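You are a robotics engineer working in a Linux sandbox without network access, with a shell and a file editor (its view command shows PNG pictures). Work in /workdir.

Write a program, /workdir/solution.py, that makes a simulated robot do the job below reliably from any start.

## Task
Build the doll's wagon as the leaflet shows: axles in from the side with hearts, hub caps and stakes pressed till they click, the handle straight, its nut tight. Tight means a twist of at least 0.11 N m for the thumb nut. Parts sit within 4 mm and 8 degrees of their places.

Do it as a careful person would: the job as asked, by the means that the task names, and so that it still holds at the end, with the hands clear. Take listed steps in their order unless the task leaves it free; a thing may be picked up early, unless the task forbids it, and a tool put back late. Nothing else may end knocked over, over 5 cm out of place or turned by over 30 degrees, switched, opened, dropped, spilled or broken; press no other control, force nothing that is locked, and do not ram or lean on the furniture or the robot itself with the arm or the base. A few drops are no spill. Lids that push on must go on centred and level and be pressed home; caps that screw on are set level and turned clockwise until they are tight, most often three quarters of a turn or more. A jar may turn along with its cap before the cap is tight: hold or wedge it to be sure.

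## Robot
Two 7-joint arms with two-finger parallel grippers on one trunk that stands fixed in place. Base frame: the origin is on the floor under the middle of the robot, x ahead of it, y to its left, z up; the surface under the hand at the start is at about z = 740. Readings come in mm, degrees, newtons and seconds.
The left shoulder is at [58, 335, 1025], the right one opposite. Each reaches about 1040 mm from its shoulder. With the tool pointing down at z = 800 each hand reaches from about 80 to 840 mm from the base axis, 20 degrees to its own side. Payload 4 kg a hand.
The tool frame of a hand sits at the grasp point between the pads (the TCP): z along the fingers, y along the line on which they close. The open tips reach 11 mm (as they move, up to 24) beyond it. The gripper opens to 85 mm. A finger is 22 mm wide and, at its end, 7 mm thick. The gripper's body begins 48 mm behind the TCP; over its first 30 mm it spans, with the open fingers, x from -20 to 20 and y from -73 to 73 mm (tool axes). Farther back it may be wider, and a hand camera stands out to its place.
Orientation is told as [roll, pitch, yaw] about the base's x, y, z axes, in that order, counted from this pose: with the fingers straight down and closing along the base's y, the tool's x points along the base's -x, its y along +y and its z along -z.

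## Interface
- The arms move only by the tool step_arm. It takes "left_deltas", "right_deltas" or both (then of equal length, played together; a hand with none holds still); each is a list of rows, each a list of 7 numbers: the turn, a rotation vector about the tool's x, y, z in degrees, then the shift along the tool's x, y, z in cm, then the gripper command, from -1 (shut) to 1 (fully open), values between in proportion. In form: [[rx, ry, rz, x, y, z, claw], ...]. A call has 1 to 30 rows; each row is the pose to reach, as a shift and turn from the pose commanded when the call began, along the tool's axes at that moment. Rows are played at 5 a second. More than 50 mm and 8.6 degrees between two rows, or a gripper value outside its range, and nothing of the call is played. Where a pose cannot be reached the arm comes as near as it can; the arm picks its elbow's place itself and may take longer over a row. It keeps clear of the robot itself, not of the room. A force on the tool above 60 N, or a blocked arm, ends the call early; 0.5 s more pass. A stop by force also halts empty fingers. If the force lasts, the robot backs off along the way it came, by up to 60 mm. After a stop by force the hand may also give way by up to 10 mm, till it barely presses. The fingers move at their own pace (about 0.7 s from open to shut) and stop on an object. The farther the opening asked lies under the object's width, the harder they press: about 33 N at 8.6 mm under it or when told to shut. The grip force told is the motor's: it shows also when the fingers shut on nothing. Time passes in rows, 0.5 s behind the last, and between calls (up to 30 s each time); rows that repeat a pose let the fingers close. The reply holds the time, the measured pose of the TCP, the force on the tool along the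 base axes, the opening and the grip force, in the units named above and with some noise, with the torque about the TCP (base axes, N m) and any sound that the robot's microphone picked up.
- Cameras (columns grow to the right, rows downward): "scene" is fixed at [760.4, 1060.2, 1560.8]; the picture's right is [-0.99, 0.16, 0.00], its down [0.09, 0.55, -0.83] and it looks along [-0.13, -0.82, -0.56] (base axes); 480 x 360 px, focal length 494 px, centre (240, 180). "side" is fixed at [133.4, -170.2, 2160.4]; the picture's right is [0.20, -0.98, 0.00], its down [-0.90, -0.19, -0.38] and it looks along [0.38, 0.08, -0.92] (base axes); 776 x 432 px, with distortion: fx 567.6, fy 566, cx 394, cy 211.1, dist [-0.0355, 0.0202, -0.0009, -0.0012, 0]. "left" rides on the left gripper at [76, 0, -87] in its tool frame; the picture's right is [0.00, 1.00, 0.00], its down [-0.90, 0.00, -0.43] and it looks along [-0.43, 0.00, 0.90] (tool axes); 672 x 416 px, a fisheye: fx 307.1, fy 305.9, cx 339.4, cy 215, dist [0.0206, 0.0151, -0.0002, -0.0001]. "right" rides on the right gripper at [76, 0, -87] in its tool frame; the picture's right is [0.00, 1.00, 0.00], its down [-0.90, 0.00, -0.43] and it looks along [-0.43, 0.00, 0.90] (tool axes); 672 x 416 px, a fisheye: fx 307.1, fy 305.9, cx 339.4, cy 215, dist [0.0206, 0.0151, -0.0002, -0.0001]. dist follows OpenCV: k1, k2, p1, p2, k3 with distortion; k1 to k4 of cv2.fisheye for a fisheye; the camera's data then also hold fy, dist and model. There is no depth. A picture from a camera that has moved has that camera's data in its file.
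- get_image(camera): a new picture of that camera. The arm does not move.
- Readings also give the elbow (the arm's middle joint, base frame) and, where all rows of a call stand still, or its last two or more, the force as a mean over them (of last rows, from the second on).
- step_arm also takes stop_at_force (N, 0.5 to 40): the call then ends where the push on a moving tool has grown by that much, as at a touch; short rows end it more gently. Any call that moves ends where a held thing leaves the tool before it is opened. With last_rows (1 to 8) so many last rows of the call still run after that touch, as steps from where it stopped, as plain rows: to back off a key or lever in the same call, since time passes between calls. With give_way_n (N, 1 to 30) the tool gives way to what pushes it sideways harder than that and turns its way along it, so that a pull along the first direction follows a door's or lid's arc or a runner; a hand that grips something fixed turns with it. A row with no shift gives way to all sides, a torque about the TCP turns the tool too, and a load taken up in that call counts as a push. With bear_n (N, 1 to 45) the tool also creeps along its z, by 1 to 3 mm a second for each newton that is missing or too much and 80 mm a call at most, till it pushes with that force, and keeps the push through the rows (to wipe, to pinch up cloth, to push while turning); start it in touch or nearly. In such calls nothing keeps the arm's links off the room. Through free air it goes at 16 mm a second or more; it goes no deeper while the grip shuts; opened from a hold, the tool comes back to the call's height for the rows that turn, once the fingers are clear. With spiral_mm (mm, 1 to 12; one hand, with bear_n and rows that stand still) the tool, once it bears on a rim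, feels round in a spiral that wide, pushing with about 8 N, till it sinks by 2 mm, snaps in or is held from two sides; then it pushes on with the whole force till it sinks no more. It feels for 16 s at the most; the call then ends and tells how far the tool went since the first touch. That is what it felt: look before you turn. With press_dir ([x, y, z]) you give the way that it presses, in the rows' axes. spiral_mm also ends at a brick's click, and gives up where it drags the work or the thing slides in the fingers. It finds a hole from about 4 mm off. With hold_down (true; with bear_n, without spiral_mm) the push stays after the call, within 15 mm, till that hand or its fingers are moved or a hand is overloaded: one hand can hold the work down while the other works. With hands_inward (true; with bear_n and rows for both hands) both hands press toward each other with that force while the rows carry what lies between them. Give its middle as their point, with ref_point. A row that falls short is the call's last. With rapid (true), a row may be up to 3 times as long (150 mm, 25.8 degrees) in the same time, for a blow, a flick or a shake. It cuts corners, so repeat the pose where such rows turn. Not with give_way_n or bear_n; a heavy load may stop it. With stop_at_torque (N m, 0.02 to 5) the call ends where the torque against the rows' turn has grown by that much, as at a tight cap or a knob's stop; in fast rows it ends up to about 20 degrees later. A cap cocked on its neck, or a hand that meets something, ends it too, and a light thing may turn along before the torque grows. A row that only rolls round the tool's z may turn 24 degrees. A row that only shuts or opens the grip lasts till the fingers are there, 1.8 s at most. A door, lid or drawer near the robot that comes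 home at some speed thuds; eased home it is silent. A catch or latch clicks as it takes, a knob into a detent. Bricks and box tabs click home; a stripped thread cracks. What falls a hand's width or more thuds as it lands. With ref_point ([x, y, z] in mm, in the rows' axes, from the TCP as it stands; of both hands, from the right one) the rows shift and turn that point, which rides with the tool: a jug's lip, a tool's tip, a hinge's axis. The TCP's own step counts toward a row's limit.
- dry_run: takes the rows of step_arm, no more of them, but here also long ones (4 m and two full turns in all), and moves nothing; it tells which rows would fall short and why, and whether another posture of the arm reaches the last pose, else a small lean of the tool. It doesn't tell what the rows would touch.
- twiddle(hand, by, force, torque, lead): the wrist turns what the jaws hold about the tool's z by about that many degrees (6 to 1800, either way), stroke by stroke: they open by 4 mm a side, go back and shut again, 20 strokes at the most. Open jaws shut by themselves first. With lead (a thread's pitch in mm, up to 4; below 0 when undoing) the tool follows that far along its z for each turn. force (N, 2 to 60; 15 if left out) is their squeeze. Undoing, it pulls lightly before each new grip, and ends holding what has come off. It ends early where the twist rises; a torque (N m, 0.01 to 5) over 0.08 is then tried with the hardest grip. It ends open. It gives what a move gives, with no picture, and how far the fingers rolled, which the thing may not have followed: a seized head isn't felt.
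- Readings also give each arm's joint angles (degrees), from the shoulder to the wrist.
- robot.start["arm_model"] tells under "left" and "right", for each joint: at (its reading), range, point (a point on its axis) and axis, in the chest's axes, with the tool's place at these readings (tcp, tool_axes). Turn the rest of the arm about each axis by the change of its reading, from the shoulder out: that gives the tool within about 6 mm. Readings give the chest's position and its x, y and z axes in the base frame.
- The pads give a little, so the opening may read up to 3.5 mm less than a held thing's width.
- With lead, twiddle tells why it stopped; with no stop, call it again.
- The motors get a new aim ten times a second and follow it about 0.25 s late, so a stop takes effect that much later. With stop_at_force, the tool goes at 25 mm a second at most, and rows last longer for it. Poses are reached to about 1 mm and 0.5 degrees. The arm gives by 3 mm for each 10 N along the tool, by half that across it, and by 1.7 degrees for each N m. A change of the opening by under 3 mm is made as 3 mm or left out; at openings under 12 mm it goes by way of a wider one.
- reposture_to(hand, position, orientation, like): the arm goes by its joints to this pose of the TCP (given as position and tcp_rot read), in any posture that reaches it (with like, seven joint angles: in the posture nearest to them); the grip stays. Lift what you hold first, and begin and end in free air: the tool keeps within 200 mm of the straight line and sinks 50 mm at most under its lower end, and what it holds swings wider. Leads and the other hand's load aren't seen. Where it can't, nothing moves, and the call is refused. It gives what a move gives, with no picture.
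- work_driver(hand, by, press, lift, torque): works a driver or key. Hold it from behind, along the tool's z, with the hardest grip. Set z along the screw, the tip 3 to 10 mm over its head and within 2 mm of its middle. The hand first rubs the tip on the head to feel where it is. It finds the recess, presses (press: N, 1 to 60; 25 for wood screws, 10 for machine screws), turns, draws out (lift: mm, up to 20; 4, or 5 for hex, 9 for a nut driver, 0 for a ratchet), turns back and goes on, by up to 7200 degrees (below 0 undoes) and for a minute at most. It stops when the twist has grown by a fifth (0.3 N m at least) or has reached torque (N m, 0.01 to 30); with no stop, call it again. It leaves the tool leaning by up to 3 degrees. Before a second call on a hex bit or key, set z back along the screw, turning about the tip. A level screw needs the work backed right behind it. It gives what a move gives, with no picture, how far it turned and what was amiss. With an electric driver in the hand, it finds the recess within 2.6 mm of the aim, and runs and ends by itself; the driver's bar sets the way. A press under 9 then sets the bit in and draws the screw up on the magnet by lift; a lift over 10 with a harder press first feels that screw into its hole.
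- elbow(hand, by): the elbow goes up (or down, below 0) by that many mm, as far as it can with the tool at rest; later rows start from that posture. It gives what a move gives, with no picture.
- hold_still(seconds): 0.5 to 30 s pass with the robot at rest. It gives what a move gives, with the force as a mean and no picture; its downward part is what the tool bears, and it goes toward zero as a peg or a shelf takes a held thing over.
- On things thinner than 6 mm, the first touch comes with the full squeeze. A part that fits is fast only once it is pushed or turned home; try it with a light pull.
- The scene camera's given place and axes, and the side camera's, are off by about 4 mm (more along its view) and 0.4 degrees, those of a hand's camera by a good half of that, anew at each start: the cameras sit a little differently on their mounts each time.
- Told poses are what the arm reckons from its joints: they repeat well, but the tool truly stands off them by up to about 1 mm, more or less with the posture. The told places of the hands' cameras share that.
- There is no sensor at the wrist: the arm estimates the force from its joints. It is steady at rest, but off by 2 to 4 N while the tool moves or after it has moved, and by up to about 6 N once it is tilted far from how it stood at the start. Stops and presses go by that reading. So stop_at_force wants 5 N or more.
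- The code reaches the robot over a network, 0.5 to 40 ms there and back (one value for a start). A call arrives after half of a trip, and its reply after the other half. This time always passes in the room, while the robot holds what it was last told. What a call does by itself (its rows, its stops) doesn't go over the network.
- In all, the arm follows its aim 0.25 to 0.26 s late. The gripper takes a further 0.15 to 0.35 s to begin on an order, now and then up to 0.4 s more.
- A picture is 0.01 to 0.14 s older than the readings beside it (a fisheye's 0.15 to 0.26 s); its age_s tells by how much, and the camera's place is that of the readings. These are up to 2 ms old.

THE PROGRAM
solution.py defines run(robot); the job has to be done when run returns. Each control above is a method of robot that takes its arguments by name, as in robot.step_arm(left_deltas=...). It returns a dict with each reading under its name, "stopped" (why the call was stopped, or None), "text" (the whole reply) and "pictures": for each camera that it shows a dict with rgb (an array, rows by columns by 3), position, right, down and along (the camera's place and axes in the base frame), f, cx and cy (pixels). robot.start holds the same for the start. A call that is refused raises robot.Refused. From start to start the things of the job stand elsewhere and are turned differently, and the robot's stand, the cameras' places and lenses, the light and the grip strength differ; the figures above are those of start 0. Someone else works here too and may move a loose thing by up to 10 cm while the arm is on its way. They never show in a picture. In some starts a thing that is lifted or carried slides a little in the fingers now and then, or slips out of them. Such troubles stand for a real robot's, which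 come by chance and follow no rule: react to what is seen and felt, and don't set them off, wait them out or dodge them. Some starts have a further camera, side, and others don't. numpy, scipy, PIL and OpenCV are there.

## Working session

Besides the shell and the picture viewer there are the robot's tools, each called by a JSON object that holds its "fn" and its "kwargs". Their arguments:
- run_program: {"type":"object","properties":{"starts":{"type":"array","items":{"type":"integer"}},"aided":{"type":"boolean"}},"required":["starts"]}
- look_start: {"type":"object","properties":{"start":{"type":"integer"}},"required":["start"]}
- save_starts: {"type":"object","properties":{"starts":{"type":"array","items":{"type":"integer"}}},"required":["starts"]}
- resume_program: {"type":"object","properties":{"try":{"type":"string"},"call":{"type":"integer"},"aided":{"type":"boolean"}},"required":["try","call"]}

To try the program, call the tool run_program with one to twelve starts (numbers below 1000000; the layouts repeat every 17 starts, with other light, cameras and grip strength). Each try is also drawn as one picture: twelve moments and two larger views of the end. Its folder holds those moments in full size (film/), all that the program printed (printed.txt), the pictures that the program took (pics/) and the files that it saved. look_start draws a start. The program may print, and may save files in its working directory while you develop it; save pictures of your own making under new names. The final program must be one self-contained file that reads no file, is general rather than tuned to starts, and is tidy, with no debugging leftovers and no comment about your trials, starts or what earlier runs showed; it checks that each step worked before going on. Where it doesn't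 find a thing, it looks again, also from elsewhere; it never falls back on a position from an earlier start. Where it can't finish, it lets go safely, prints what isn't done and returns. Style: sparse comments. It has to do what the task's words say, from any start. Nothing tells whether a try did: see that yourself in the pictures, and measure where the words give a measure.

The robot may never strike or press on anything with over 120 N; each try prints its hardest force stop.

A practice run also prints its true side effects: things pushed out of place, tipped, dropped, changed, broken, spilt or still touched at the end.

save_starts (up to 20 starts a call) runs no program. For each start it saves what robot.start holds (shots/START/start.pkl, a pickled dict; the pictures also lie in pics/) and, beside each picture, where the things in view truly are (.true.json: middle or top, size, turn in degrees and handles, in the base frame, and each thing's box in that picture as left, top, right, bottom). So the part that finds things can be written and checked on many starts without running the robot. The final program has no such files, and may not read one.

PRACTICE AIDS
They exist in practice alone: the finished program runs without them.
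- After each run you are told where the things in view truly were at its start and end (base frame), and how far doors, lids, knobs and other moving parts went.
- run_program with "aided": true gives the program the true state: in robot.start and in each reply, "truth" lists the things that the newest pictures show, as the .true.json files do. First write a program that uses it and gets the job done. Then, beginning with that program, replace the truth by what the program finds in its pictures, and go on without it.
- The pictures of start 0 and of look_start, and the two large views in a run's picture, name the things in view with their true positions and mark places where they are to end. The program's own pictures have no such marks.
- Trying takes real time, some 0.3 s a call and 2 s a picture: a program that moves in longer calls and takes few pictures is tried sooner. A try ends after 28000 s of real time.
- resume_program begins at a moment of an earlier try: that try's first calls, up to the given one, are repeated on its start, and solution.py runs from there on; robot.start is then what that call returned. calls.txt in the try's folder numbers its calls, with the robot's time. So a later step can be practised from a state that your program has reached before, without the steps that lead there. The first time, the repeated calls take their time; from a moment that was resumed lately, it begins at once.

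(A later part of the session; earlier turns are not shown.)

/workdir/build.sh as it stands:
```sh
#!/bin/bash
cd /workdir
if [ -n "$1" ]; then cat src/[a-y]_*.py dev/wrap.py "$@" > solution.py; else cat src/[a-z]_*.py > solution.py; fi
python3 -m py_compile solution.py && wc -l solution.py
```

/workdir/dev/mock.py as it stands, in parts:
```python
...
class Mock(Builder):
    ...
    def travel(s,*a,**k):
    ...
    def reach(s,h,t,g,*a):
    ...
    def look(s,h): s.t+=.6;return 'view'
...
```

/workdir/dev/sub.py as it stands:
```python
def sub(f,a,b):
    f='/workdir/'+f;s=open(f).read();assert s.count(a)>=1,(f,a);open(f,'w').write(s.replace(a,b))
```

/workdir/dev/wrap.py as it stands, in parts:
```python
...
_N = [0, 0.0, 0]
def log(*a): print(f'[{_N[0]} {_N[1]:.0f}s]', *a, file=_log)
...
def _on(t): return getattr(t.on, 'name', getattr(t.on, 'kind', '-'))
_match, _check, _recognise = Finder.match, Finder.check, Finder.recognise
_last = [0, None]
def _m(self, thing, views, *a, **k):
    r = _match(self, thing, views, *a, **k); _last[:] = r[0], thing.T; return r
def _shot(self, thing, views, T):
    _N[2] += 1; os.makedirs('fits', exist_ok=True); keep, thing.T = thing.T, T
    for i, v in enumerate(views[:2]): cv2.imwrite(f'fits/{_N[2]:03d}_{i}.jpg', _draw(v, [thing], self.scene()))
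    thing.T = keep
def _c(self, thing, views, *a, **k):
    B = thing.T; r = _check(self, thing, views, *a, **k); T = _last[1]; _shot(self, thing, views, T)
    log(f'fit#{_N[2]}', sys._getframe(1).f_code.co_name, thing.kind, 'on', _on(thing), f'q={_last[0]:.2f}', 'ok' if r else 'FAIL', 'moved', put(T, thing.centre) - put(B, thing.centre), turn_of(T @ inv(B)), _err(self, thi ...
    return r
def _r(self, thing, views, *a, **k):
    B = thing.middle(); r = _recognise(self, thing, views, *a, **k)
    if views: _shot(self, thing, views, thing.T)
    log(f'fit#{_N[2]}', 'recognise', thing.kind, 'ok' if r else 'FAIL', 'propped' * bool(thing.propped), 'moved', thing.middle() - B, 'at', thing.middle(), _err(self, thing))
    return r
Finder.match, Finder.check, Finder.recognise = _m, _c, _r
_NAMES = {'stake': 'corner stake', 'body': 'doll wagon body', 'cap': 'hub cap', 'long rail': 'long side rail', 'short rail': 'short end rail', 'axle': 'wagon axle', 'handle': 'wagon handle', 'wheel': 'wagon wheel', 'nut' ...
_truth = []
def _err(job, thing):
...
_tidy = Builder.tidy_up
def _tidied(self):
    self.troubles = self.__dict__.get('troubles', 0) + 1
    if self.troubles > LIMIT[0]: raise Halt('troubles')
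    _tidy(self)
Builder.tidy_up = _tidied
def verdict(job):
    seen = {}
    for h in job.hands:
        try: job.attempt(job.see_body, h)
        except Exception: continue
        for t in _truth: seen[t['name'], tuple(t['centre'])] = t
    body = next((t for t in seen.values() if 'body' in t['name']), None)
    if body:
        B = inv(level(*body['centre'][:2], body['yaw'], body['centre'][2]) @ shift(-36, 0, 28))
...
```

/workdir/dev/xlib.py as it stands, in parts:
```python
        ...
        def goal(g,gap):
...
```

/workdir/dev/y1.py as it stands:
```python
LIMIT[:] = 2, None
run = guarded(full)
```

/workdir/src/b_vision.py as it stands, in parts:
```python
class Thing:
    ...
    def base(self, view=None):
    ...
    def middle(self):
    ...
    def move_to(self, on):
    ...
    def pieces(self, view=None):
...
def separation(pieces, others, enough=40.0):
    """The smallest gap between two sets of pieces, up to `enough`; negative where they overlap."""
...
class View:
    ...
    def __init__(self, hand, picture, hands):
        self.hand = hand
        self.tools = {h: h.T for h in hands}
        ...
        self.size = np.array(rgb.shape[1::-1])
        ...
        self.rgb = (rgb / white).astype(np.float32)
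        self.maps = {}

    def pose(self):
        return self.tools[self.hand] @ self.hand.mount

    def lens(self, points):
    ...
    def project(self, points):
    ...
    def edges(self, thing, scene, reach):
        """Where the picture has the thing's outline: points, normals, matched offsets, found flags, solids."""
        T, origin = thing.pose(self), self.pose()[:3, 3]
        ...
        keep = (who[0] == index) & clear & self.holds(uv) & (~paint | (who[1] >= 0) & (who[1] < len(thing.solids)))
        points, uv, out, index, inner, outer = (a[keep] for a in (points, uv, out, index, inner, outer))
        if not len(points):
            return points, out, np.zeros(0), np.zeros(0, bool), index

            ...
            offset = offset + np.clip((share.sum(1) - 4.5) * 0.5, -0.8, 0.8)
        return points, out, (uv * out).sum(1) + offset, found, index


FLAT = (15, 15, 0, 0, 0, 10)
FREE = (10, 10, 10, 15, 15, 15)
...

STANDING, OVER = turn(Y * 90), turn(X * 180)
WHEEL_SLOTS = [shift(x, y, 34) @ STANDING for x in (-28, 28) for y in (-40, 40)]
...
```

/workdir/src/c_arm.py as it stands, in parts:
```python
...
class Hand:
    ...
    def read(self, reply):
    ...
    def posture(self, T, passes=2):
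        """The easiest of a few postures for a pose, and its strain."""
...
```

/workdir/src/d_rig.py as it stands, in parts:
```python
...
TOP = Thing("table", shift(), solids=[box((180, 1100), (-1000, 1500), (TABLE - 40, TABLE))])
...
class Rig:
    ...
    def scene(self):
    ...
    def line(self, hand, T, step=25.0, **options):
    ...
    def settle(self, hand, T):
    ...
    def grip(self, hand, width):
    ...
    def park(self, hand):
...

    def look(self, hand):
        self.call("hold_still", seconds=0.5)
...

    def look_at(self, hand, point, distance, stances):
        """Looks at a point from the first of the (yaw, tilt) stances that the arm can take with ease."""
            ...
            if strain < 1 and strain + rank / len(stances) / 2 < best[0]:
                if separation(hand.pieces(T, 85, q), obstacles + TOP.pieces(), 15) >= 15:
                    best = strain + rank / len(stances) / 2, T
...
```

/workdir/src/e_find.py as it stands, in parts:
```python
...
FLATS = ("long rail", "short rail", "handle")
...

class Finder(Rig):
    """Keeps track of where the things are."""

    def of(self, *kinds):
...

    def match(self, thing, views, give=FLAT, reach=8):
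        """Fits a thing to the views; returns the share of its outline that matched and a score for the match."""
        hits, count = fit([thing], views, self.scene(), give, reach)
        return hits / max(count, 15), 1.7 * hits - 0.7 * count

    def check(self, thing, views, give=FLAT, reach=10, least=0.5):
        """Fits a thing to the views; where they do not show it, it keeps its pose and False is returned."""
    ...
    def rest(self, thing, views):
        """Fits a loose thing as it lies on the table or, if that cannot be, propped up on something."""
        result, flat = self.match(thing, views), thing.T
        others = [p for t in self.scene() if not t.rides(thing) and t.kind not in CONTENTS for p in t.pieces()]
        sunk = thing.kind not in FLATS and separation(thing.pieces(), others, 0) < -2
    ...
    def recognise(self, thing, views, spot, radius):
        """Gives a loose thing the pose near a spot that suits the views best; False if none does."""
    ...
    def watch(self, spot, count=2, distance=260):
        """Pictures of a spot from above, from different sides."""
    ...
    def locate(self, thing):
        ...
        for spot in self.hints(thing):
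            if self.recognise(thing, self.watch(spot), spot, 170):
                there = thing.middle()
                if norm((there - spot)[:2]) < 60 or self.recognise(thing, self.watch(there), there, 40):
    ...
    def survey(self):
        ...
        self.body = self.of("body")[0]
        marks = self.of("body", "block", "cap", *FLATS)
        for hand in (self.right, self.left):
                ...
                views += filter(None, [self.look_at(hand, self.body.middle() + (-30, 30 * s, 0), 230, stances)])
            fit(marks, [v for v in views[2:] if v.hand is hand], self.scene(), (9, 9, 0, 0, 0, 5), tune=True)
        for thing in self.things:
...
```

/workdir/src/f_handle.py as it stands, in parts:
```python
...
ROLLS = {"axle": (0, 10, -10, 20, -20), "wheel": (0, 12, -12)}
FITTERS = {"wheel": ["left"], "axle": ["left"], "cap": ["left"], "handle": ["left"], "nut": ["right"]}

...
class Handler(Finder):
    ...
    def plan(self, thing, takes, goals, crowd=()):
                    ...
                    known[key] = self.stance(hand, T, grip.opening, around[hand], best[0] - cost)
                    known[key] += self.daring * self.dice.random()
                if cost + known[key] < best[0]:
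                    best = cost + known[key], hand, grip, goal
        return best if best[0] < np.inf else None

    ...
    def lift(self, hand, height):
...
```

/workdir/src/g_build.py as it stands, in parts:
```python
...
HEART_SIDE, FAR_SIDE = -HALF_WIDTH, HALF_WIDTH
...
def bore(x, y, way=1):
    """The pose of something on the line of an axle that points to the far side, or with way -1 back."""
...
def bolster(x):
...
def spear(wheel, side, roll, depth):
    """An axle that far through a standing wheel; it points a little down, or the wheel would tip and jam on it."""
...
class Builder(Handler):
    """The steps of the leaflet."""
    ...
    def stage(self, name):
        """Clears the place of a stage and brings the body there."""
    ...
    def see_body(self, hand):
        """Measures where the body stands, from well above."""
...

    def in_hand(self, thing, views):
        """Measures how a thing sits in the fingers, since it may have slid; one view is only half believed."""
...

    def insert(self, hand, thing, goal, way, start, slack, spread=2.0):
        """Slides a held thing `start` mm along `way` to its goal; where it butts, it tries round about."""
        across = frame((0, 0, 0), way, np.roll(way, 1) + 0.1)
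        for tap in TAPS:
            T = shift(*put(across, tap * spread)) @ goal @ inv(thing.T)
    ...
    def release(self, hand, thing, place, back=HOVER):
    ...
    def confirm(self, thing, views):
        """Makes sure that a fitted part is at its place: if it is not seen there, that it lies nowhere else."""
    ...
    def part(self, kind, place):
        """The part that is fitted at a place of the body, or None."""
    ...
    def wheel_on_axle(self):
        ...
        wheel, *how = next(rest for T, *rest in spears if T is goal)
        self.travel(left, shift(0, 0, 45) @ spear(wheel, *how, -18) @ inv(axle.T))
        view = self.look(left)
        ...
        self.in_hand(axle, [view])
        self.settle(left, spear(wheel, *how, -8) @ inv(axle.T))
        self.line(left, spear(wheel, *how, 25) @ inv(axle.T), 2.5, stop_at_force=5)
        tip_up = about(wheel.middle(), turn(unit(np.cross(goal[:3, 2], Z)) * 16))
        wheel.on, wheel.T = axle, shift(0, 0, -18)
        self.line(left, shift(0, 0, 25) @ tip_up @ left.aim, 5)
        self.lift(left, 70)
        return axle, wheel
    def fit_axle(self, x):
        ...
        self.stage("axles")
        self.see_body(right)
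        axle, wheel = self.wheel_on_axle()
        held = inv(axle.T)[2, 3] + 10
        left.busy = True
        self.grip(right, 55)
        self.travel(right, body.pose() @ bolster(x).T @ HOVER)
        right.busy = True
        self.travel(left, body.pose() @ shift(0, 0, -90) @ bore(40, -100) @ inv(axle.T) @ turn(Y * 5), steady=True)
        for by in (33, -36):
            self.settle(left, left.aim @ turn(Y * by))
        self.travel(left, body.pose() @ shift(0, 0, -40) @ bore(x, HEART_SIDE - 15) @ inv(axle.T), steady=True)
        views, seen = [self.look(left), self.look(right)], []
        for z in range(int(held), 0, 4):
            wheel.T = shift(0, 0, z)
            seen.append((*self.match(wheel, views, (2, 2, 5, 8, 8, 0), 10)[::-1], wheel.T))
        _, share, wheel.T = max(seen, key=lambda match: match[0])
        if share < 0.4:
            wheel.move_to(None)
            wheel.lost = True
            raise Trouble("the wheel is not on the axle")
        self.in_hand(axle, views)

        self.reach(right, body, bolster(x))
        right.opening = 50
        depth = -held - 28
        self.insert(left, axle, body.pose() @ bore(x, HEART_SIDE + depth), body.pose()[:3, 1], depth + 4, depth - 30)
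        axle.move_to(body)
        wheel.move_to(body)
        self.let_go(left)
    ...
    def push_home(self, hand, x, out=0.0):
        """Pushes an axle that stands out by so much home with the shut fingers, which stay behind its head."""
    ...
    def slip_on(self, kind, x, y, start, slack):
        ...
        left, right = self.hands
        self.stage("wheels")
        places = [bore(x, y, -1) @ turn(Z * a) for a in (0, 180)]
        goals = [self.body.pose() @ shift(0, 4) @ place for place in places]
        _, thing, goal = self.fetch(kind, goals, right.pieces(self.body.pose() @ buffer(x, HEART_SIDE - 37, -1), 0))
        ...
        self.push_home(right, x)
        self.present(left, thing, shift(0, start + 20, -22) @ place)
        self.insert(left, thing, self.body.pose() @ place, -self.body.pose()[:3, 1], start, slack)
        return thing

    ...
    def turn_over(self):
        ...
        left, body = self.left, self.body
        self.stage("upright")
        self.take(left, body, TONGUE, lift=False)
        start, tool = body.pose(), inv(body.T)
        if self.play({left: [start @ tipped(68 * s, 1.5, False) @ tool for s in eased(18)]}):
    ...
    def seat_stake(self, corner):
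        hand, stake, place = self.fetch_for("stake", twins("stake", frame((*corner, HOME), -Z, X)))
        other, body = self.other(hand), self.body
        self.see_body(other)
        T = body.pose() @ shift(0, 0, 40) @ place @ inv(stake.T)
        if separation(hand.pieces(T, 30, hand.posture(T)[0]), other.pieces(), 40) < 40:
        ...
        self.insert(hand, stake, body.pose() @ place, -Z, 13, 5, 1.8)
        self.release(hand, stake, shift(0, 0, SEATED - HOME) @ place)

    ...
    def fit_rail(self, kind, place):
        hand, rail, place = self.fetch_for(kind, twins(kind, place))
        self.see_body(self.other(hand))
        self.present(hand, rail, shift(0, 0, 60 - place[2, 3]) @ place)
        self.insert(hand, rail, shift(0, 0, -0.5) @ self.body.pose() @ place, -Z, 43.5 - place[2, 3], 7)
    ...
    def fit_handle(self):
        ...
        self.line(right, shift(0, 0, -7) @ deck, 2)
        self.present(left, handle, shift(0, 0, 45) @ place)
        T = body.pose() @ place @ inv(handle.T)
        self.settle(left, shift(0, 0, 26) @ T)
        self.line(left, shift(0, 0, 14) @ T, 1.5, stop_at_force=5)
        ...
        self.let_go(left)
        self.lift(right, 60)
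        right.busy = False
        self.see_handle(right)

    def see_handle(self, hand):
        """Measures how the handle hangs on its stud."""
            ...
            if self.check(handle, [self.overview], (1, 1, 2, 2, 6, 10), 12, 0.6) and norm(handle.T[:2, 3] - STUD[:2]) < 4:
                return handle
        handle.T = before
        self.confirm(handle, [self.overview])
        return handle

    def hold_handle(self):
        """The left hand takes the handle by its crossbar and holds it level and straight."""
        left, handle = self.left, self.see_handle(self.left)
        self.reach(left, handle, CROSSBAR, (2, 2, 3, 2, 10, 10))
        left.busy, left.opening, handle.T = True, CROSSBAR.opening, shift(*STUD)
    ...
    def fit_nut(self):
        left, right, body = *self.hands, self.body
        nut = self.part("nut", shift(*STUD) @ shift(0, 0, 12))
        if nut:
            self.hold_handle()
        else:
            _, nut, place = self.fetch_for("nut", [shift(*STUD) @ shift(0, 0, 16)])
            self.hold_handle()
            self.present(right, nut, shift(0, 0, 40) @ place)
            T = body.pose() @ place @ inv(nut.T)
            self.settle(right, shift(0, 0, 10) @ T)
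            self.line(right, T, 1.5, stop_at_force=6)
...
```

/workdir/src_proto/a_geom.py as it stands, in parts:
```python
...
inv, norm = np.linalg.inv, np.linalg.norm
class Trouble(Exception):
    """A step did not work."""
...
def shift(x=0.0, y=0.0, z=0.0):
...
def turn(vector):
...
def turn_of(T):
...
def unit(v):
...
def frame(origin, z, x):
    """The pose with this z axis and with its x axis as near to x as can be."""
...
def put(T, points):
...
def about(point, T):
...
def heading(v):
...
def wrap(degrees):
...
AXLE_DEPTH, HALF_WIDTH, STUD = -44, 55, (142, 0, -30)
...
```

```bash
cd /workdir && cat > /tmp/e2.py <<'EOF'
exec(open('dev/sub.py').read())
f='src/b_vision.py'
s=open(f).read()
a=s.index('FLAT = (15');b=s.index('STANDING, OVER =')
s=s[:a]+'''# How far a fit may move something along and about its x, y and z.
FLAT, STILL = (15, 15, 0, 0, 0, 10), (0.7, 0.7, 0, 0, 0, 0.4)
FREE = (10, 10, 10, 15, 15, 15)
SNUG, SLID = (0.8, 0.5, 0.8, 0.6, 0.8, 0.6), (6, 0.5, 6, 0.6, 10, 0.6)
WOBBLE, MOUNTING = (0.5, 0.5, 0.7, 0.12, 0.12, 0.12), (3, 3, 4, 0.5, 0.5, 0.5)


def fit(gives, views, others, reach=8, tune=False):
    """Moves things, each as far as its give allows, till their outlines match the views. Each picture may be a
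    little off and each outline a little fat or thin; with `tune` the camera's mount moves too.
    Returns for each thing the outline points that matched and those in view."""
    things, pairs = list(gives), list(itertools.product(range(len(gives)), range(len(views))))
    sigma = np.r_[np.ravel([*gives.values(), *[WOBBLE] * len(views), np.multiply(MOUNTING, tune)]), [0.4] * len(pairs)]
    stiffness, total, fat = (sigma + 1e-6) ** -2, np.zeros(len(sigma)), len(sigma) - len(pairs)
    for width in (reach, max(reach / 2, 3), 3, 2):
        marks = [views[j].edges(things[i], [p for o in others if o is not things[i] for p in o.pieces(views[j])], width)
                 for i, j in pairs]
        for tolerance in (0.7 * width, 0.45 * width, 0.3 * width):
            H, g, tally = np.diag(stiffness), -total * stiffness, np.zeros((len(things), 2))
            for k, ((i, j), (points, out, target, found, sharp)) in enumerate(zip(pairs, marks)):
                thing, view = things[i], views[j]
                to_camera = inv(view.pose()) @ thing.base(view)
                placed = put(thing.T, points)
                seen = put(to_camera, placed)
                now = (view.lens(seen) * out).sum(1)
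                slope = np.stack([(view.lens(seen + 0.1 * e) * out).sum(1) - now for e in np.eye(3)], 1) / 0.1
                pull = slope @ to_camera[:3, :3]
                camera = np.hstack([-slope, -np.radians(np.cross(seen, slope))])
                J = np.column_stack([pull, np.radians(np.cross(placed - put(thing.T, thing.centre), pull)),
                                     camera, camera, np.ones(len(now))])
                error = target - now - total[fat + k]
                weight = found * sharp / (1 + (error / tolerance) ** 2) ** 2 / 2
                slots = np.r_[6 * i + np.arange(6), 6 * (len(things) + j) + np.arange(6), fat - 6:fat, fat + k]
                H[np.ix_(slots, slots)] += J.T @ (J * weight[:, None])
                g[slots] += J.T @ (weight * error)
                tally[i] += sharp @ (found & (abs(error) < 1.3)), sharp.sum()
            step = np.linalg.solve(H, g)
            total += step
            *moves, mount = step[:fat].reshape(-1, 6)
            for thing, d in zip(things, moves):
                thing.T = shift(*d[:3]) @ about(put(thing.T, thing.centre), turn(d[3:])) @ thing.T
            for view, d in zip(views, moves[len(things):]):
                view.wobble = view.wobble @ shift(*d[:3]) @ turn(d[3:])
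            if tune:
                views[0].hand.mount = views[0].hand.mount @ shift(*mount[:3]) @ turn(mount[3:])
    for view in views:
        view.wobble = np.eye(4)
    return tally


'''+s[b:]
open(f,'w').write(s)
sub(f,'''        self.maps = {}

    def pose(self):
        return self.tools[self.hand] @ self.hand.mount
''','''        self.maps, self.wobble = {}, np.eye(4)

    def pose(self):
        return self.tools[self.hand] @ self.hand.mount @ self.wobble
''')
sub(f,"matched offsets, found flags, solids.","matched offsets, found flags, weights.")
sub(f,"points, uv, out, index, inner, outer = (a[keep] for a in (points, uv, out, index, inner, outer))","points, uv, out, paint, inner, outer = (a[keep] for a in (points, uv, out, paint, inner, outer))")
sub(f,"np.zeros(0), np.zeros(0, bool), index","np.zeros(0), paint, np.zeros(0)")
sub(f,"(uv * out).sum(1) + offset, found, index","(uv * out).sum(1) + offset, found, 1.0 + 2 * paint")

f='src/e_find.py'
sub(f,'''    def match(self, thing, views, give=FLAT, reach=8):
        """Fits a thing to the views; returns the share of its outline that matched and a score for the match."""
        hits, count = fit([thing], views, self.scene(), give, reach)
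        return hits / max(count, 15), 1.7 * hits - 0.7 * count
''','''    def match(self, thing, views, give=FLAT, reach=8, beside=None):
        """Fits a thing, with one `beside` it, to the views; returns the share of its outline that matched and a score."""
        hits, count = fit({thing: give, **({beside: STILL} if beside else {})}, views, self.scene(), reach)[0]
        return hits / max(count, 15), 1.7 * hits - 0.7 * count

    def match_best(self, thing, poses, views, *how):
        """The same from the best of several first guesses."""
        results = [(self.match(thing, views, *how), thing.T) for thing.T in poses]
        result, thing.T = max(results, key=lambda result: result[0][1])
        return result
''')
sub(f,'''        result, flat = self.match(thing, views), thing.T
''','''        result, flat = self.match_best(thing, guesses(thing), views), thing.T
''')
sub(f,'''class Finder(Rig):''','''def guesses(thing):
    """Poses to start a fit from: an axle's outline hardly tells how far along its own line it is."""
    return [thing.T @ shift(0, 0, z) for z in ((0, -6, 6, -12, 12, -18, 18) if thing.kind == "axle" else [0])]


class Finder(Rig):''')
sub(f,'''            if self.recognise(thing, self.watch(spot), spot, 170):
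''','''            views = self.watch(spot)
            for other in self.scene()[:-1]:
                if other.on is None and other.kind != "block" and norm((other.middle() - spot)[:2]) < 130:
                    self.recognise(other, views, other.middle(), 40)
            if self.recognise(thing, views, spot, 170):
''')
sub(f,"fit(marks, [v for v in views[2:] if v.hand is hand], self.scene(), (9, 9, 0, 0, 0, 5), tune=True)","fit(marks, [v for v in views[2:] if v.hand is hand], self.scene(), tune=True)")
sub(f,'''marks = self.of("body", "block", "cap", *FLATS)''','''marks = dict.fromkeys(self.of("body", "block", "cap", *FLATS), FLAT)''')

f='src/g_build.py'
s=open(f).read()
a=s.index('    def in_hand(');b=s.index('    def insert(')
s=s[:a]+'''    def both_views(self, hand, thing, T):
        """Brings a held thing to a pose; pictures of it by its own hand and, from aslant, by the other."""
        self.travel(hand, T @ inv(thing.T), steady=thing.kind == "axle")
        hand.busy = True
        ahead = heading(np.cross(hand.T[:3, 1], Z))
        turns = (90, 120, 60, 135, 45) if thing.kind in ("axle", "stake") else (45, 30, 65, 90, 0, 120)
        stances = [(ahead + s * a, tilt) for tilt in (-15, 0, -28, 15) for a in turns for s in (1, -1)]
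        side = self.look_at(self.other(hand), put(T, (0, 0, 0)) - 15 * Z, 220, stances)
        return [self.look(hand)] + [side] * bool(side)

    def in_hand(self, thing, views, target):
        """Measures how a held thing, which may have slid in the fingers, stands to its target."""
        before, corners = thing.T, np.vstack([s.corners for s in thing.solids])
        share, _ = self.match(thing, views, SNUG, 8, target)
        if share < 0.55 or norm(put(thing.T - before, corners), axis=1).max() > 2:
            thing.T = before
            self.match_best(thing, guesses(thing) + [shift(0, 0, 8) @ before], views, SLID, 16)
            if self.match(thing, views, SLID, 4, target)[0] < 0.45:
                thing.T = before
                raise Trouble(f"the {thing.kind} sits askew in the fingers")

    def still_there(self, views):
        self.body.lost = not self.check(self.body, views, STILL, 5, 0.35)
        if self.body.lost:
            raise Trouble("the wagon is not where it was")

    def present(self, hand, thing, place):
        """Brings a held thing to a place in the body's frame and measures both again there."""
        views = self.both_views(hand, thing, self.body.pose() @ place)
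        self.still_there(views)
        self.in_hand(thing, views, self.body)

'''+s[b:]
a=s.index('        self.travel(left, shift(0, 0, 45) @ spear');b=s.index('        self.settle(left, spear(')
s=s[:a]+'''        views = self.both_views(left, axle, shift(0, 0, 35) @ spear(wheel, *how, -25))
        wheel.lost = not any(self.check(wheel, views, (give, give, 0.1, 2, 2, 5), 2 * give) for give in (5, 12))
        if wheel.lost:
            raise Trouble("the wheel is not where it was")
        self.in_hand(axle, views, wheel)
'''+s[b:]
a=s.index('        held = inv(axle.T)[2, 3] + 10');b=s.index('        axle.move_to(body)')
s=s[:a]+'''        held = inv(axle.T)[2, 3] + 10
        self.travel(left, body.pose() @ shift(0, 0, -70) @ bore(40, -110) @ inv(axle.T) @ turn(Y * 5), steady=True)
        for by in (33, -36):
            self.settle(left, left.aim @ turn(Y * by))
        views = self.both_views(left, axle, body.pose() @ shift(0, 0, -30) @ bore(x, HEART_SIDE - 50))
        along = [shift(0, 0, z) for z in range(int(held), 0, 4)]
        if self.match_best(wheel, along, views, (2, 2, 5, 8, 8, 0), 10)[0] < 0.4:
            wheel.move_to(None)
            wheel.lost = True
            raise Trouble("the wheel is not on the axle")
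        self.still_there(views)
        self.in_hand(axle, views, body)

        right.busy = True
        self.reach(right, body, bolster(x), STILL)
        right.opening, way, depth = 50, body.pose()[:3, 1], -inv(axle.T)[2, 3] - 38
        self.insert(left, axle, body.pose() @ bore(x, HEART_SIDE + depth), way, depth + 4, depth - 30)
        depth += (left.aim @ axle.T - body.pose() @ bore(x, HEART_SIDE + depth))[:3, 3] @ way
        for stroke in [(100 - depth) / 2] * 2:
            self.grip(left, 20)
            self.settle(left, shift(*-way * stroke) @ left.aim)
            self.grip(left, 0)
            start = left.aim
            self.line(left, shift(*way * stroke) @ start, 2.5, stop_at_force=10)
            depth += (left.aim - start)[:3, 3] @ way
'''+s[b:]
open(f,'w').write(s)
sub(f,'''        self.stage("wheels")
        places =''','''        self.stage("wheels")
        self.see_body(right)
        places =''')
sub(f,'''        self.see_body(right)
        self.push_home(right, x)
        self.present(left, thing, shift(0, start + 20, -22) @ place)
''','''        self.present(left, thing, shift(0, start + 20, -22) @ place)
        self.push_home(right, x)
''')
sub(f,'''        self.stage("upright")
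        goals = [''','''        self.stage("upright")
        self.see_body(self.right)
        goals = [''')
s=open(f).read()
a=s.index('        other, body = self.other(hand), self.body\n        self.see_body(other)');b=s.index('        self.release(hand, stake')
s=s[:a]+'''        self.present(hand, stake, shift(0, 0, 40) @ place)
        self.insert(hand, stake, self.body.pose() @ place, -Z, 13, 5, 1.8)
'''+s[b:]
open(f,'w').write(s)
sub(f,'''        self.see_body(self.other(hand))
        self.present(hand, rail''','''        self.present(hand, rail''')
sub(f,'''        self.see_body(right)
        self.grip(right, 0)
        deck =''','''        self.present(left, handle, shift(0, 0, 45) @ place)
        self.grip(right, 0)
        deck =''')
sub(f,'''        self.present(left, handle, shift(0, 0, 45) @ place)
        T = body''','''        T = body''')
sub(f,'''            self.hold_handle()
            self.present(right, nut, shift(0, 0, 40) @ place)
''','''            self.present(right, nut, shift(0, 0, 40) @ place)
            self.hold_handle()
''')
EOF
python3 /tmp/e2.py && grep -n "Grip(\|leaning" src/g_build.py && cat mk && cat dev/mock.py | head -120
```

```text
12:CARRY = [Grip((-62, 0, -56), Z, s * Y, 22, 30, 20) for s in (1, -1)]
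14:TONGUE = Grip(TONGUE_END, *leaning(Z, -X, 60), 24, 12, 20)
17:CROSSBAR = Grip((94, 0, 4.5), *leaning(-Z, -X, 40), 48, 9, 16)
28:    return Grip((x, 28, -56), *leaning(Z, Y, -30), 22, 18, 20)
#!/bin/bash
cd /workdir; rm -f /tmp/mk_*.txt
echo "$@" | tr ' ' '\n' | OMP_NUM_THREADS=1 xargs -P2 -I{} sh -c 'timeout 270 python3 -u dev/mock.py {} > /tmp/mk_{}.txt 2>&1'
for a in "$@"; do grep -v '^=====' /tmp/mk_$a.txt | cut -c1-${W:-260} | uniq -c | sed 's/^ *1 //' | head -${H:-9}; done
exec(open('/workdir/dev/maps.py').read().split("if __name__")[0])
import traceback
class Mock(Builder):
    def __init__(s,path,seed=0):
        j=load(path);s.__dict__.update(j.__dict__)
        s.clicks=0;s.zones={};s.daring=0.;s.dice=np.random.default_rng(1);s.places={};s.fast=set();s.overview=None;s.inspected=False
        s.middle=s.of('block')[0].T[1,3];s.t=0;s.expect={};s.notes=[];s.stroke=0;s.step='';s.relays=0;s.target=None;s.ims=[]
        for t in s.things: t.lost=t.propped=False
        for h in s.hands:
            h.free=h.aim;h.opening=85.;n=Hand(pickle.load(open('/workdir/shots/%s/start.pkl'%path.split('start')[1].split('/')[0],'rb')),h.name);h.berth,h.parked=n.berth,n.parked
        flats=[p for t in s.of(*FLATS) for p in t.pieces()]
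        rng=np.random.default_rng(seed)
        if seed:
            for t in s.of(*FLATS,'cap','nut','stake'):
                for _ in range(50):
                    T=t.T;t.T=shift(*rng.normal(0,35,2),0)@about(t.middle(),turn(Z*rng.uniform(0,360)))@T
                    p=t.middle()
                    if 340<p[0]<890 and norm(p[:2]-[58,0])<940 and separation(t.pieces(),[p for o in s.scene() if o is not t for p in o.pieces()],8)>=8: break
                    t.T=T
            flats=[p for t in s.of(*FLATS) for p in t.pieces()]
        for t in s.of('stake'):
            p=t.middle();T=level(p[0],p[1],heading(t.T[:3,2]))@LIES['stake'][0][0]
            if separation([(x,T) for x in t.solids],flats,0)<-2: t.propped=True
            else: t.T=T
    def note(s,*a):
        m=s.step+': '+' '.join(map(str,a))
        if m not in s.notes: s.notes.append(m)
    def call(s,control,**k):
        r={'stopped':None,'text':''};s.t+=.55
        if control=='twiddle':
            s.stroke+=1;s.t+=4
            if s.stroke>5: r['stopped']='torque asked for';s.t+=27*6
        if control=='reposture_to':
            h=getattr(s,k['hand']);h.q=np.array(k['like']);0
        if control=='step_arm':
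            for h in s.hands:
                rows=k.get(h.name+'_deltas')
                if not rows: continue
                s.t+=.2*len(rows)
                w=(rows[0][6]+1)*42.5
                if w>0: s.expect[h]=0 if h.claw>-1 and h.width<w-1 and s.target is None else s.expect.get(h,0)
                h.width=w if w>0 else s.expect.get(h,0)
                prev=np.eye(4)
                for i,row in enumerate(rows):
                    D=shift(*np.array(row[3:6])*10)@turn(row[:3]);T=h.aim@D;E=inv(prev)@D;prev=D
                    if norm(E[:3,3])>50 or norm(turn_of(E))>8.6 and not (norm(turn_of(E)[:2])<.1 and norm(turn_of(E))<24): s.note('ROW TOO LONG',round(norm(E[:3,3])),round(norm(turn_of(E)),1))
                    if i==len(rows)-1 or i%4==3 and not s.travelling:
                        q,st=h.posture(T)
                        if q is None or st>1.15: s.note('STRAIN',h.name,round(st,1),T[:3,3].round(-1),None if q is None else q.round(-1))
                        if q is not None:
                            if abs(q[6]-h.q[6])>250 and not s.travelling: s.note('WRAP',h.name)
                            h.q=q
                        if not s.travelling:
                            P=h.pieces(T,h.width,h.q)
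                            for o in s.scene()+[TOP]:
                                if not o.rides(h) and o is not s.target:
                                    g=separation(P,o.pieces(),0)
                                    if g<-1.5 and not(s.step.startswith(('press','handle')) and o.kind in('stake','body')) and not(o.kind in('cap','axle') and h.width==0) and not (o.kind=='wheel' and s.step.endswith('axle') and 'let_go' in str(s.where())): s.note('HIT',h.name,o.kind,round(g),s.where())
                            g=separation(P,s.other(h).pieces(),8)
                            if g<4: s.note('HANDS',round(g),s.where())
                h.T=T
        return r
    travelling=False
    def where(s): return [f.name+str(f.lineno) for f in traceback.extract_stack() if f.filename=='lib' and f.name not in('play','lines','line','settle','build')][-2:]
    def travel(s,*a,**k):
        was,s.travelling=s.travelling,True
        try: super().travel(*a,**k)
        except Trouble as e:
            h,T=a[:2];q=h.posture(T)[0];st=[f.name+str(f.lineno) for f in traceback.extract_stack()[-5:-1]]
            if q is not None:
                ld=[(x,T@inv(h.T)@P) for t in s.load(h) for x,P in t.pieces()];w=max(h.width,42.5*(h.claw+1))
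                G=lambda P:{o.kind:round(g) for o in s.scene()+[TOP,TRUNK] if not o.rides(h) and (g:=separation(P,o.pieces(),20))<20}|{'other':round(separation(P,s.other(h).pieces(),99))}
                s.note(e,h.name,st,'from',h.T[:3,3].round(),h.q.round(),G(h.pieces()),'to',T[:3,3].round(),q.round(),G(h.pieces(T,w,q)),'load',G(ld),s.other(h).busy)
                if os.environ.get('WAY') and not s.ims[9:]:
                    s.ims+=[s.ims[0]]*9;leg=s.leg(h,h.T,h.q,T,q,k.get('steady',False));print('DIRECT',leg is not None)
                    for P,qq in (list(zip(*leg))[::3] if leg else []):
                        print(P[:3,3].round(),G(h.pieces(P,w,qq)+[(x,P@inv(h.T)@Q) for t in s.load(h) for x,Q in t.pieces()]))
            raise
        finally: s.travelling=was
    def reach(s,h,t,g,*a):
        s.expect[h]=g.width;s.target=t;super().reach(h,t,g,*a)
    def let_go(s,h,*a):
        super().let_go(h,*a);s.expect[h]=0
    def look(s,h): s.t+=.6;return 'view'
    def match(s,t,v,give=None,*a):
        return 1.,100-(abs(t.T[2,3]+69) if t.kind=='wheel' and t.on and t.on is not s.body else 0)
    def recognise(s,*a): return True
    def press(s,ways,most): s.clicks+=1;s.t+=6;return True
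    def move_aside(s,t):
        if s.relays>16: raise SystemError('relays '+s.step+t.kind)
        s.relays+=1;super().move_aside(t)
    def tidy_up(s):
        s.fails=getattr(s,'fails',0)+1
        if s.fails>2: raise SystemError('fails')
        super().tidy_up()
    def steps(s):
        for x in super().steps():
            if s.step!=x[0] and x[0] in('second front wheel','rear left stake','last check'): s.ims.append(topmap(s.things+s.fixed[1:],s.name+' '+x[0]))
            s.step=x[0];yield x
if __name__=='__main__':
    ims=[]
    for a in sys.argv[1:]:
        n,_,seed=a.partition('.')
        job=Mock(glob.glob(f'/workdir/runs/03[67]_start{n}/mark_survey.pkl')[0],int(seed or 0));t0=time.time();job.name=a
        print('=====',a)
        try:
            job.choose_places();print({k:(*map(int,P[:2,3].round()),round(heading(P[:3,0]))) for k,P in job.places.items()})
            job.build()
        except Exception: print(traceback.format_exc()[-(1 if 'SystemError' in traceback.format_exc() else 8)*50:]);job.ims=[topmap(job.things+job.fixed[1:],a,1,job.left.pieces()+job.right.pieces())];pickle.dump([(t.kind,t.pose(),t.propped) for t in job.things],open('/tmp/last.pkl','wb'))
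        print('\n'.join(job.notes[:14]));print(a,'left',len(list(job.steps())),'relays',job.relays,'sim',round(job.t),'cpu',round(time.time()-t0));ims+=job.ims[:2];sys.stdout.flush()
    if ims: sheet(ims,f'/workdir/v/m{a}.png',W=1900)
```

```bash
cd /workdir && cat > /tmp/e3.py <<'EOF'
exec(open('dev/sub.py').read())
f='dev/wrap.py'
sub(f,'''    r = _match(self, thing, views, *a, **k); _last[:] = r[0], thing.T; return r
''','''    r = _match(self, thing, views, *a, **k); _last[:] = r[0], thing.T
    if r[0] > .6 and sys._getframe(1).f_code.co_name in ('check', 'in_hand'):
        for v in views:
            P, out, tg, found, w = v.edges(thing, [p for o in self.scene() if o is not thing for p in o.pieces(v)], 3)
            W = put(thing.pose(v), P); pickle.dump((thing.kind, _on(thing), a[:1], P[found], (tg - (v.project(W) * out).sum(1))[found], norm(W - v.pose()[:3, 3], axis=1)[found]), _rf); _rf.flush()
    return r
_rf = open('resid.pkl', 'wb')
_in_hand = Builder.in_hand
def _ih(self, thing, views, target):
    B, C, e = thing.T, target.middle(), _err(self, thing)
    try: _in_hand(self, thing, views, target)
    finally:
        _shot(self, thing, views, _last[1])
        log(f'fit#{_N[2]} in_hand', thing.kind, len(views), f'q={_last[0]:.2f} origin', (thing.T - B)[:3, 3], turn_of(thing.T @ inv(B)), 'target', target.middle() - C, 'was', e.split(' tilt')[0], 'now', _err(self, thing))
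Builder.in_hand = _ih
''')
sub(f,"    def _tidied" if False else "def verdict(job):","def verdict(job):")
EOF
python3 /tmp/e3.py; ./build.sh dev/y1.py && ./mk 0 4 9 12 | tail -40
```

```text
2058 solution.py
{'axles': (490, -110, 0), 'wheels': (490, -150, 180), 'upright': (480, -160, 80)}
      3 second front wheel: no clear way
    ^^^^^^^^^^^^^^^^^^^^^^^^^^
SystemError: fails

second front wheel: no clear way right ['slip_on1633', 'present1476', 'both_views1455', 'look_at855'] from [ 370. -360. 1000.] [ -6.   4.  -0. 112.  -0.  65.  69.] {'other': 99} to [490. -36. 890.] [ 27.  56.   0.  53. -12.  97. -26.] {'other': 5} load {'other
second front wheel: no clear way right ['slip_on1633', 'present1476', 'both_views1455', 'look_at855'] from [ 370. -360. 1000.] [ -6.   4.  -0. 112.  -0.  65.  69.] {'other': 99} to [490. -36. 890.] [ 27.  56.   0.  53. -12.  97. -26.] {'other': 7} load {'other
0 left 18 relays 3 sim 535 cpu 52
{'axles': (490, -150, 0), 'wheels': (490, -150, 180), 'upright': (480, -160, 80)}
      3 second front wheel: no clear way
    ^^^^^^^^^^^^^^^^^^^^^^^^^^
SystemError: fails

second front wheel: no clear way right ['slip_on1633', 'present1476', 'both_views1455', 'look_at855'] from [ 370. -360. 1000.] [ -6.   4.  -0. 112.  -0.  65.  69.] {'other': 99} to [490. -36. 890.] [ 27.  56.   0.  53. -12.  97. -26.] {'other': 5} load {'other
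4 left 18 relays 2 sim 500 cpu 35
{'axles': (490, -150, 20), 'wheels': (490, -150, 180), 'upright': (460, -180, 80)}
      3 second front wheel: no clear way
    ^^^^^^^^^^^^^^^^^^^^^^^^^^
SystemError: fails

second front wheel: no clear way right ['slip_on1633', 'present1476', 'both_views1455', 'look_at855'] from [ 370. -360. 1000.] [ -6.   4.  -0. 112.   0.  65.  69.] {'other': 99} to [490. -36. 890.] [ 27.  56.   0.  53. -12.  97. -26.] {'other': 5} load {'other
second front wheel: no clear way left ['fit_wheel1639', 'slip_on1633', 'present1476', 'both_views1450'] from [555. 201. 845.] [ 15.  39.   0.  89.   0.  51. -10.] {'other': 99} to [428. -30. 817.] [  44.   42.    0.   90.   -0.   48. -134.] {'wheel': 17, 'othe
9 left 18 relays 0 sim 430 cpu 36
{'axles': (490, -150, 10), 'wheels': (510, -110, 180), 'upright': (440, -160, 80)}
      3 second front wheel: no clear way
    ^^^^^^^^^^^^^^^^^^^^^^^^^^
SystemError: fails

rear axle: HANDS 2 ['fit_axle1572', 'wheel_on_axle1561']
rear axle: HANDS -4 ['fit_axle1572', 'wheel_on_axle1561']
rear axle: STRAIN left 9.0 [680. 160. 810.] None
rear axle: STRAIN left 9.0 [680. 160. 820.] None
```

```bash
cd /workdir && cat > /tmp/e4.py <<'EOF'
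exec(open('dev/sub.py').read())
f='src/d_rig.py'
sub(f,"obstacles + TOP.pieces(), 15) >= 15:","obstacles + TOP.pieces(), 30) >= 30:")
sub(f,'''    def look(self, hand):''','''    def make_way(self, hand):
        """Parks the other hand if it stands idle near this one."""
        other = self.other(hand)
        if not other.busy and separation(hand.pieces(), other.pieces(), 110) < 110:
            self.park(other)

    def look(self, hand):''')
f='src/g_build.py'
sub(f,"- 15 * Z, 220, stances)","- 15 * Z, 235, stances)")
sub(f,'''        across = frame((0, 0, 0), way, np.roll(way, 1) + 0.1)
''','''        self.make_way(hand)
        across = frame((0, 0, 0), way, np.roll(way, 1) + 0.1)
''')
sub(f,'''        self.in_hand(axle, views, wheel)
''','''        self.in_hand(axle, views, wheel)
        self.make_way(left)
''')
f='src/f_handle.py'
sub(f,'''                    known[key] += self.daring * self.dice.random()
''','''                    known[key] += self.daring * self.dice.random()
                    if thing.kind == "axle" and hand.posture(goal @ shift(0, 0, -50) @ grip.held, 1)[1] >= 1:
                        known[key] = np.inf
''')
EOF
python3 /tmp/e4.py; ./build.sh dev/y1.py && W=420 ./mk 0 4 9 12 | tail -40
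```

```text
2068 solution.py
{'axles': (490, -110, 0), 'wheels': (490, -150, 180), 'upright': (480, -160, 80)}
      3 thumb nut: the wagon cannot be looked at
    ^^^^^^^^^^^^^^^^^^^^^^^^^^
SystemError: fails
      2 
0 left 2 relays 6 sim 1522 cpu 55
{'axles': (490, -150, 0), 'wheels': (490, -150, 180), 'upright': (480, -160, 80)}
      3 thumb nut: the wagon cannot be looked at
    ^^^^^^^^^^^^^^^^^^^^^^^^^^
SystemError: fails
      2 
4 left 2 relays 6 sim 1594 cpu 41
{'axles': (490, -150, 20), 'wheels': (490, -150, 180), 'upright': (460, -180, 80)}
rear right stake: the stake cannot be taken
      2 front left stake: the stake cannot be taken
    ^^^^^^^^^^^^^^^^^^^^^^^^^^
SystemError: fails
      2 
9 left 11 relays 6 sim 907 cpu 26
{'axles': (490, -150, 10), 'wheels': (510, -110, 180), 'upright': (440, -160, 80)}
      3 thumb nut: the wagon cannot be looked at
    ^^^^^^^^^^^^^^^^^^^^^^^^^^
SystemError: fails

rear axle: STRAIN left 9.0 [680. 160. 810.] None
rear axle: STRAIN left 9.0 [680. 160. 820.] None
rear axle: STRAIN left 9.0 [680. 160. 830.] None
rear axle: STRAIN left 1.4 [660. 160. 850.] [ 10.  80.   0.  10. -10. 110. 150.]
```

```bash
cd /workdir && cat > /tmp/e5.py <<'EOF'
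exec(open('dev/sub.py').read())
f='src/f_handle.py'
sub(f,'''                    if thing.kind == "axle" and hand.posture(goal @ shift(0, 0, -50) @ grip.held, 1)[1] >= 1:
''','''                    if any(hand.posture(goal @ P @ grip.held, 1)[1] >= 1 for P in DETOURS.get(thing.kind, [])):
''')
sub(f,'''FITTERS =''','''TIP_UP = shift(25) @ about((0, 0, -18), turn(Y * 14))
DETOURS = {"axle": [shift(0, 0, -50), TIP_UP]}
FITTERS =''')
f='src/g_build.py'
sub(f,'''        tip_up = about(wheel.middle(), turn(unit(np.cross(goal[:3, 2], Z)) * 16))
        wheel.on, wheel.T = axle, shift(0, 0, -18)
        self.line(left, shift(0, 0, 25) @ tip_up @ left.aim, 5)
''','''        wheel.on, wheel.T = axle, shift(0, 0, -18)
        self.line(left, left.aim @ axle.T @ turn(Z * -how[1]) @ TIP_UP @ turn(Z * how[1]) @ inv(axle.T), 5)
''')
sub(f,'''        side = self.look_at(self.other(hand), put(T, (0, 0, 0)) - 15 * Z, 235, stances)
''','''        other = self.other(hand)
        side = self.look(other) if other.busy else self.look_at(other, T[:3, 3] - 15 * Z, 235, stances)
''')
sub(f,'''            self.present(right, nut, shift(0, 0, 40) @ place)
            self.hold_handle()
''','''            self.hold_handle()
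            self.present(right, nut, shift(0, 0, 40) @ place)
''')
sub(f,'''        left, handle = self.left, self.see_handle(self.left)
''','''        left, handle = self.left, self.part("handle", shift(*STUD))
''')
sub(f,'''        nut = self.part("nut", shift(*STUD) @ shift(0, 0, 12))
        if nut:''','''        nut = self.part("nut", shift(*STUD) @ shift(0, 0, 12))
        self.see_handle(left)
        if nut:''')
sub(f,'''        self.lift(right, 60)
        right.busy = False
        self.see_handle(right)
''','''        self.lift(right, 60)
''')
sub(f,'''                return handle
        handle.T = before
        self.confirm(handle, [self.overview])
        return handle
''','''                return
        handle.T = before
        self.confirm(handle, [self.overview])
''')
EOF
python3 /tmp/e5.py; ./build.sh dev/y1.py && W=420 ./mk 0 12 | tail -40
```

```text
2068 solution.py
{'axles': (490, -110, 0), 'wheels': (490, -150, 180), 'upright': (480, -160, 80)}

0 left 0 relays 6 sim 1703 cpu 53
{'axles': (490, -150, 10), 'wheels': (510, -110, 180), 'upright': (440, -160, 80)}

12 left 0 relays 4 sim 1699 cpu 38
```

```bash
cd /workdir && echo 'LIMIT[:] = 3, None
run = guarded(full)' > dev/y1.py && ./build.sh dev/y1.py
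```

```text
2068 solution.py
```

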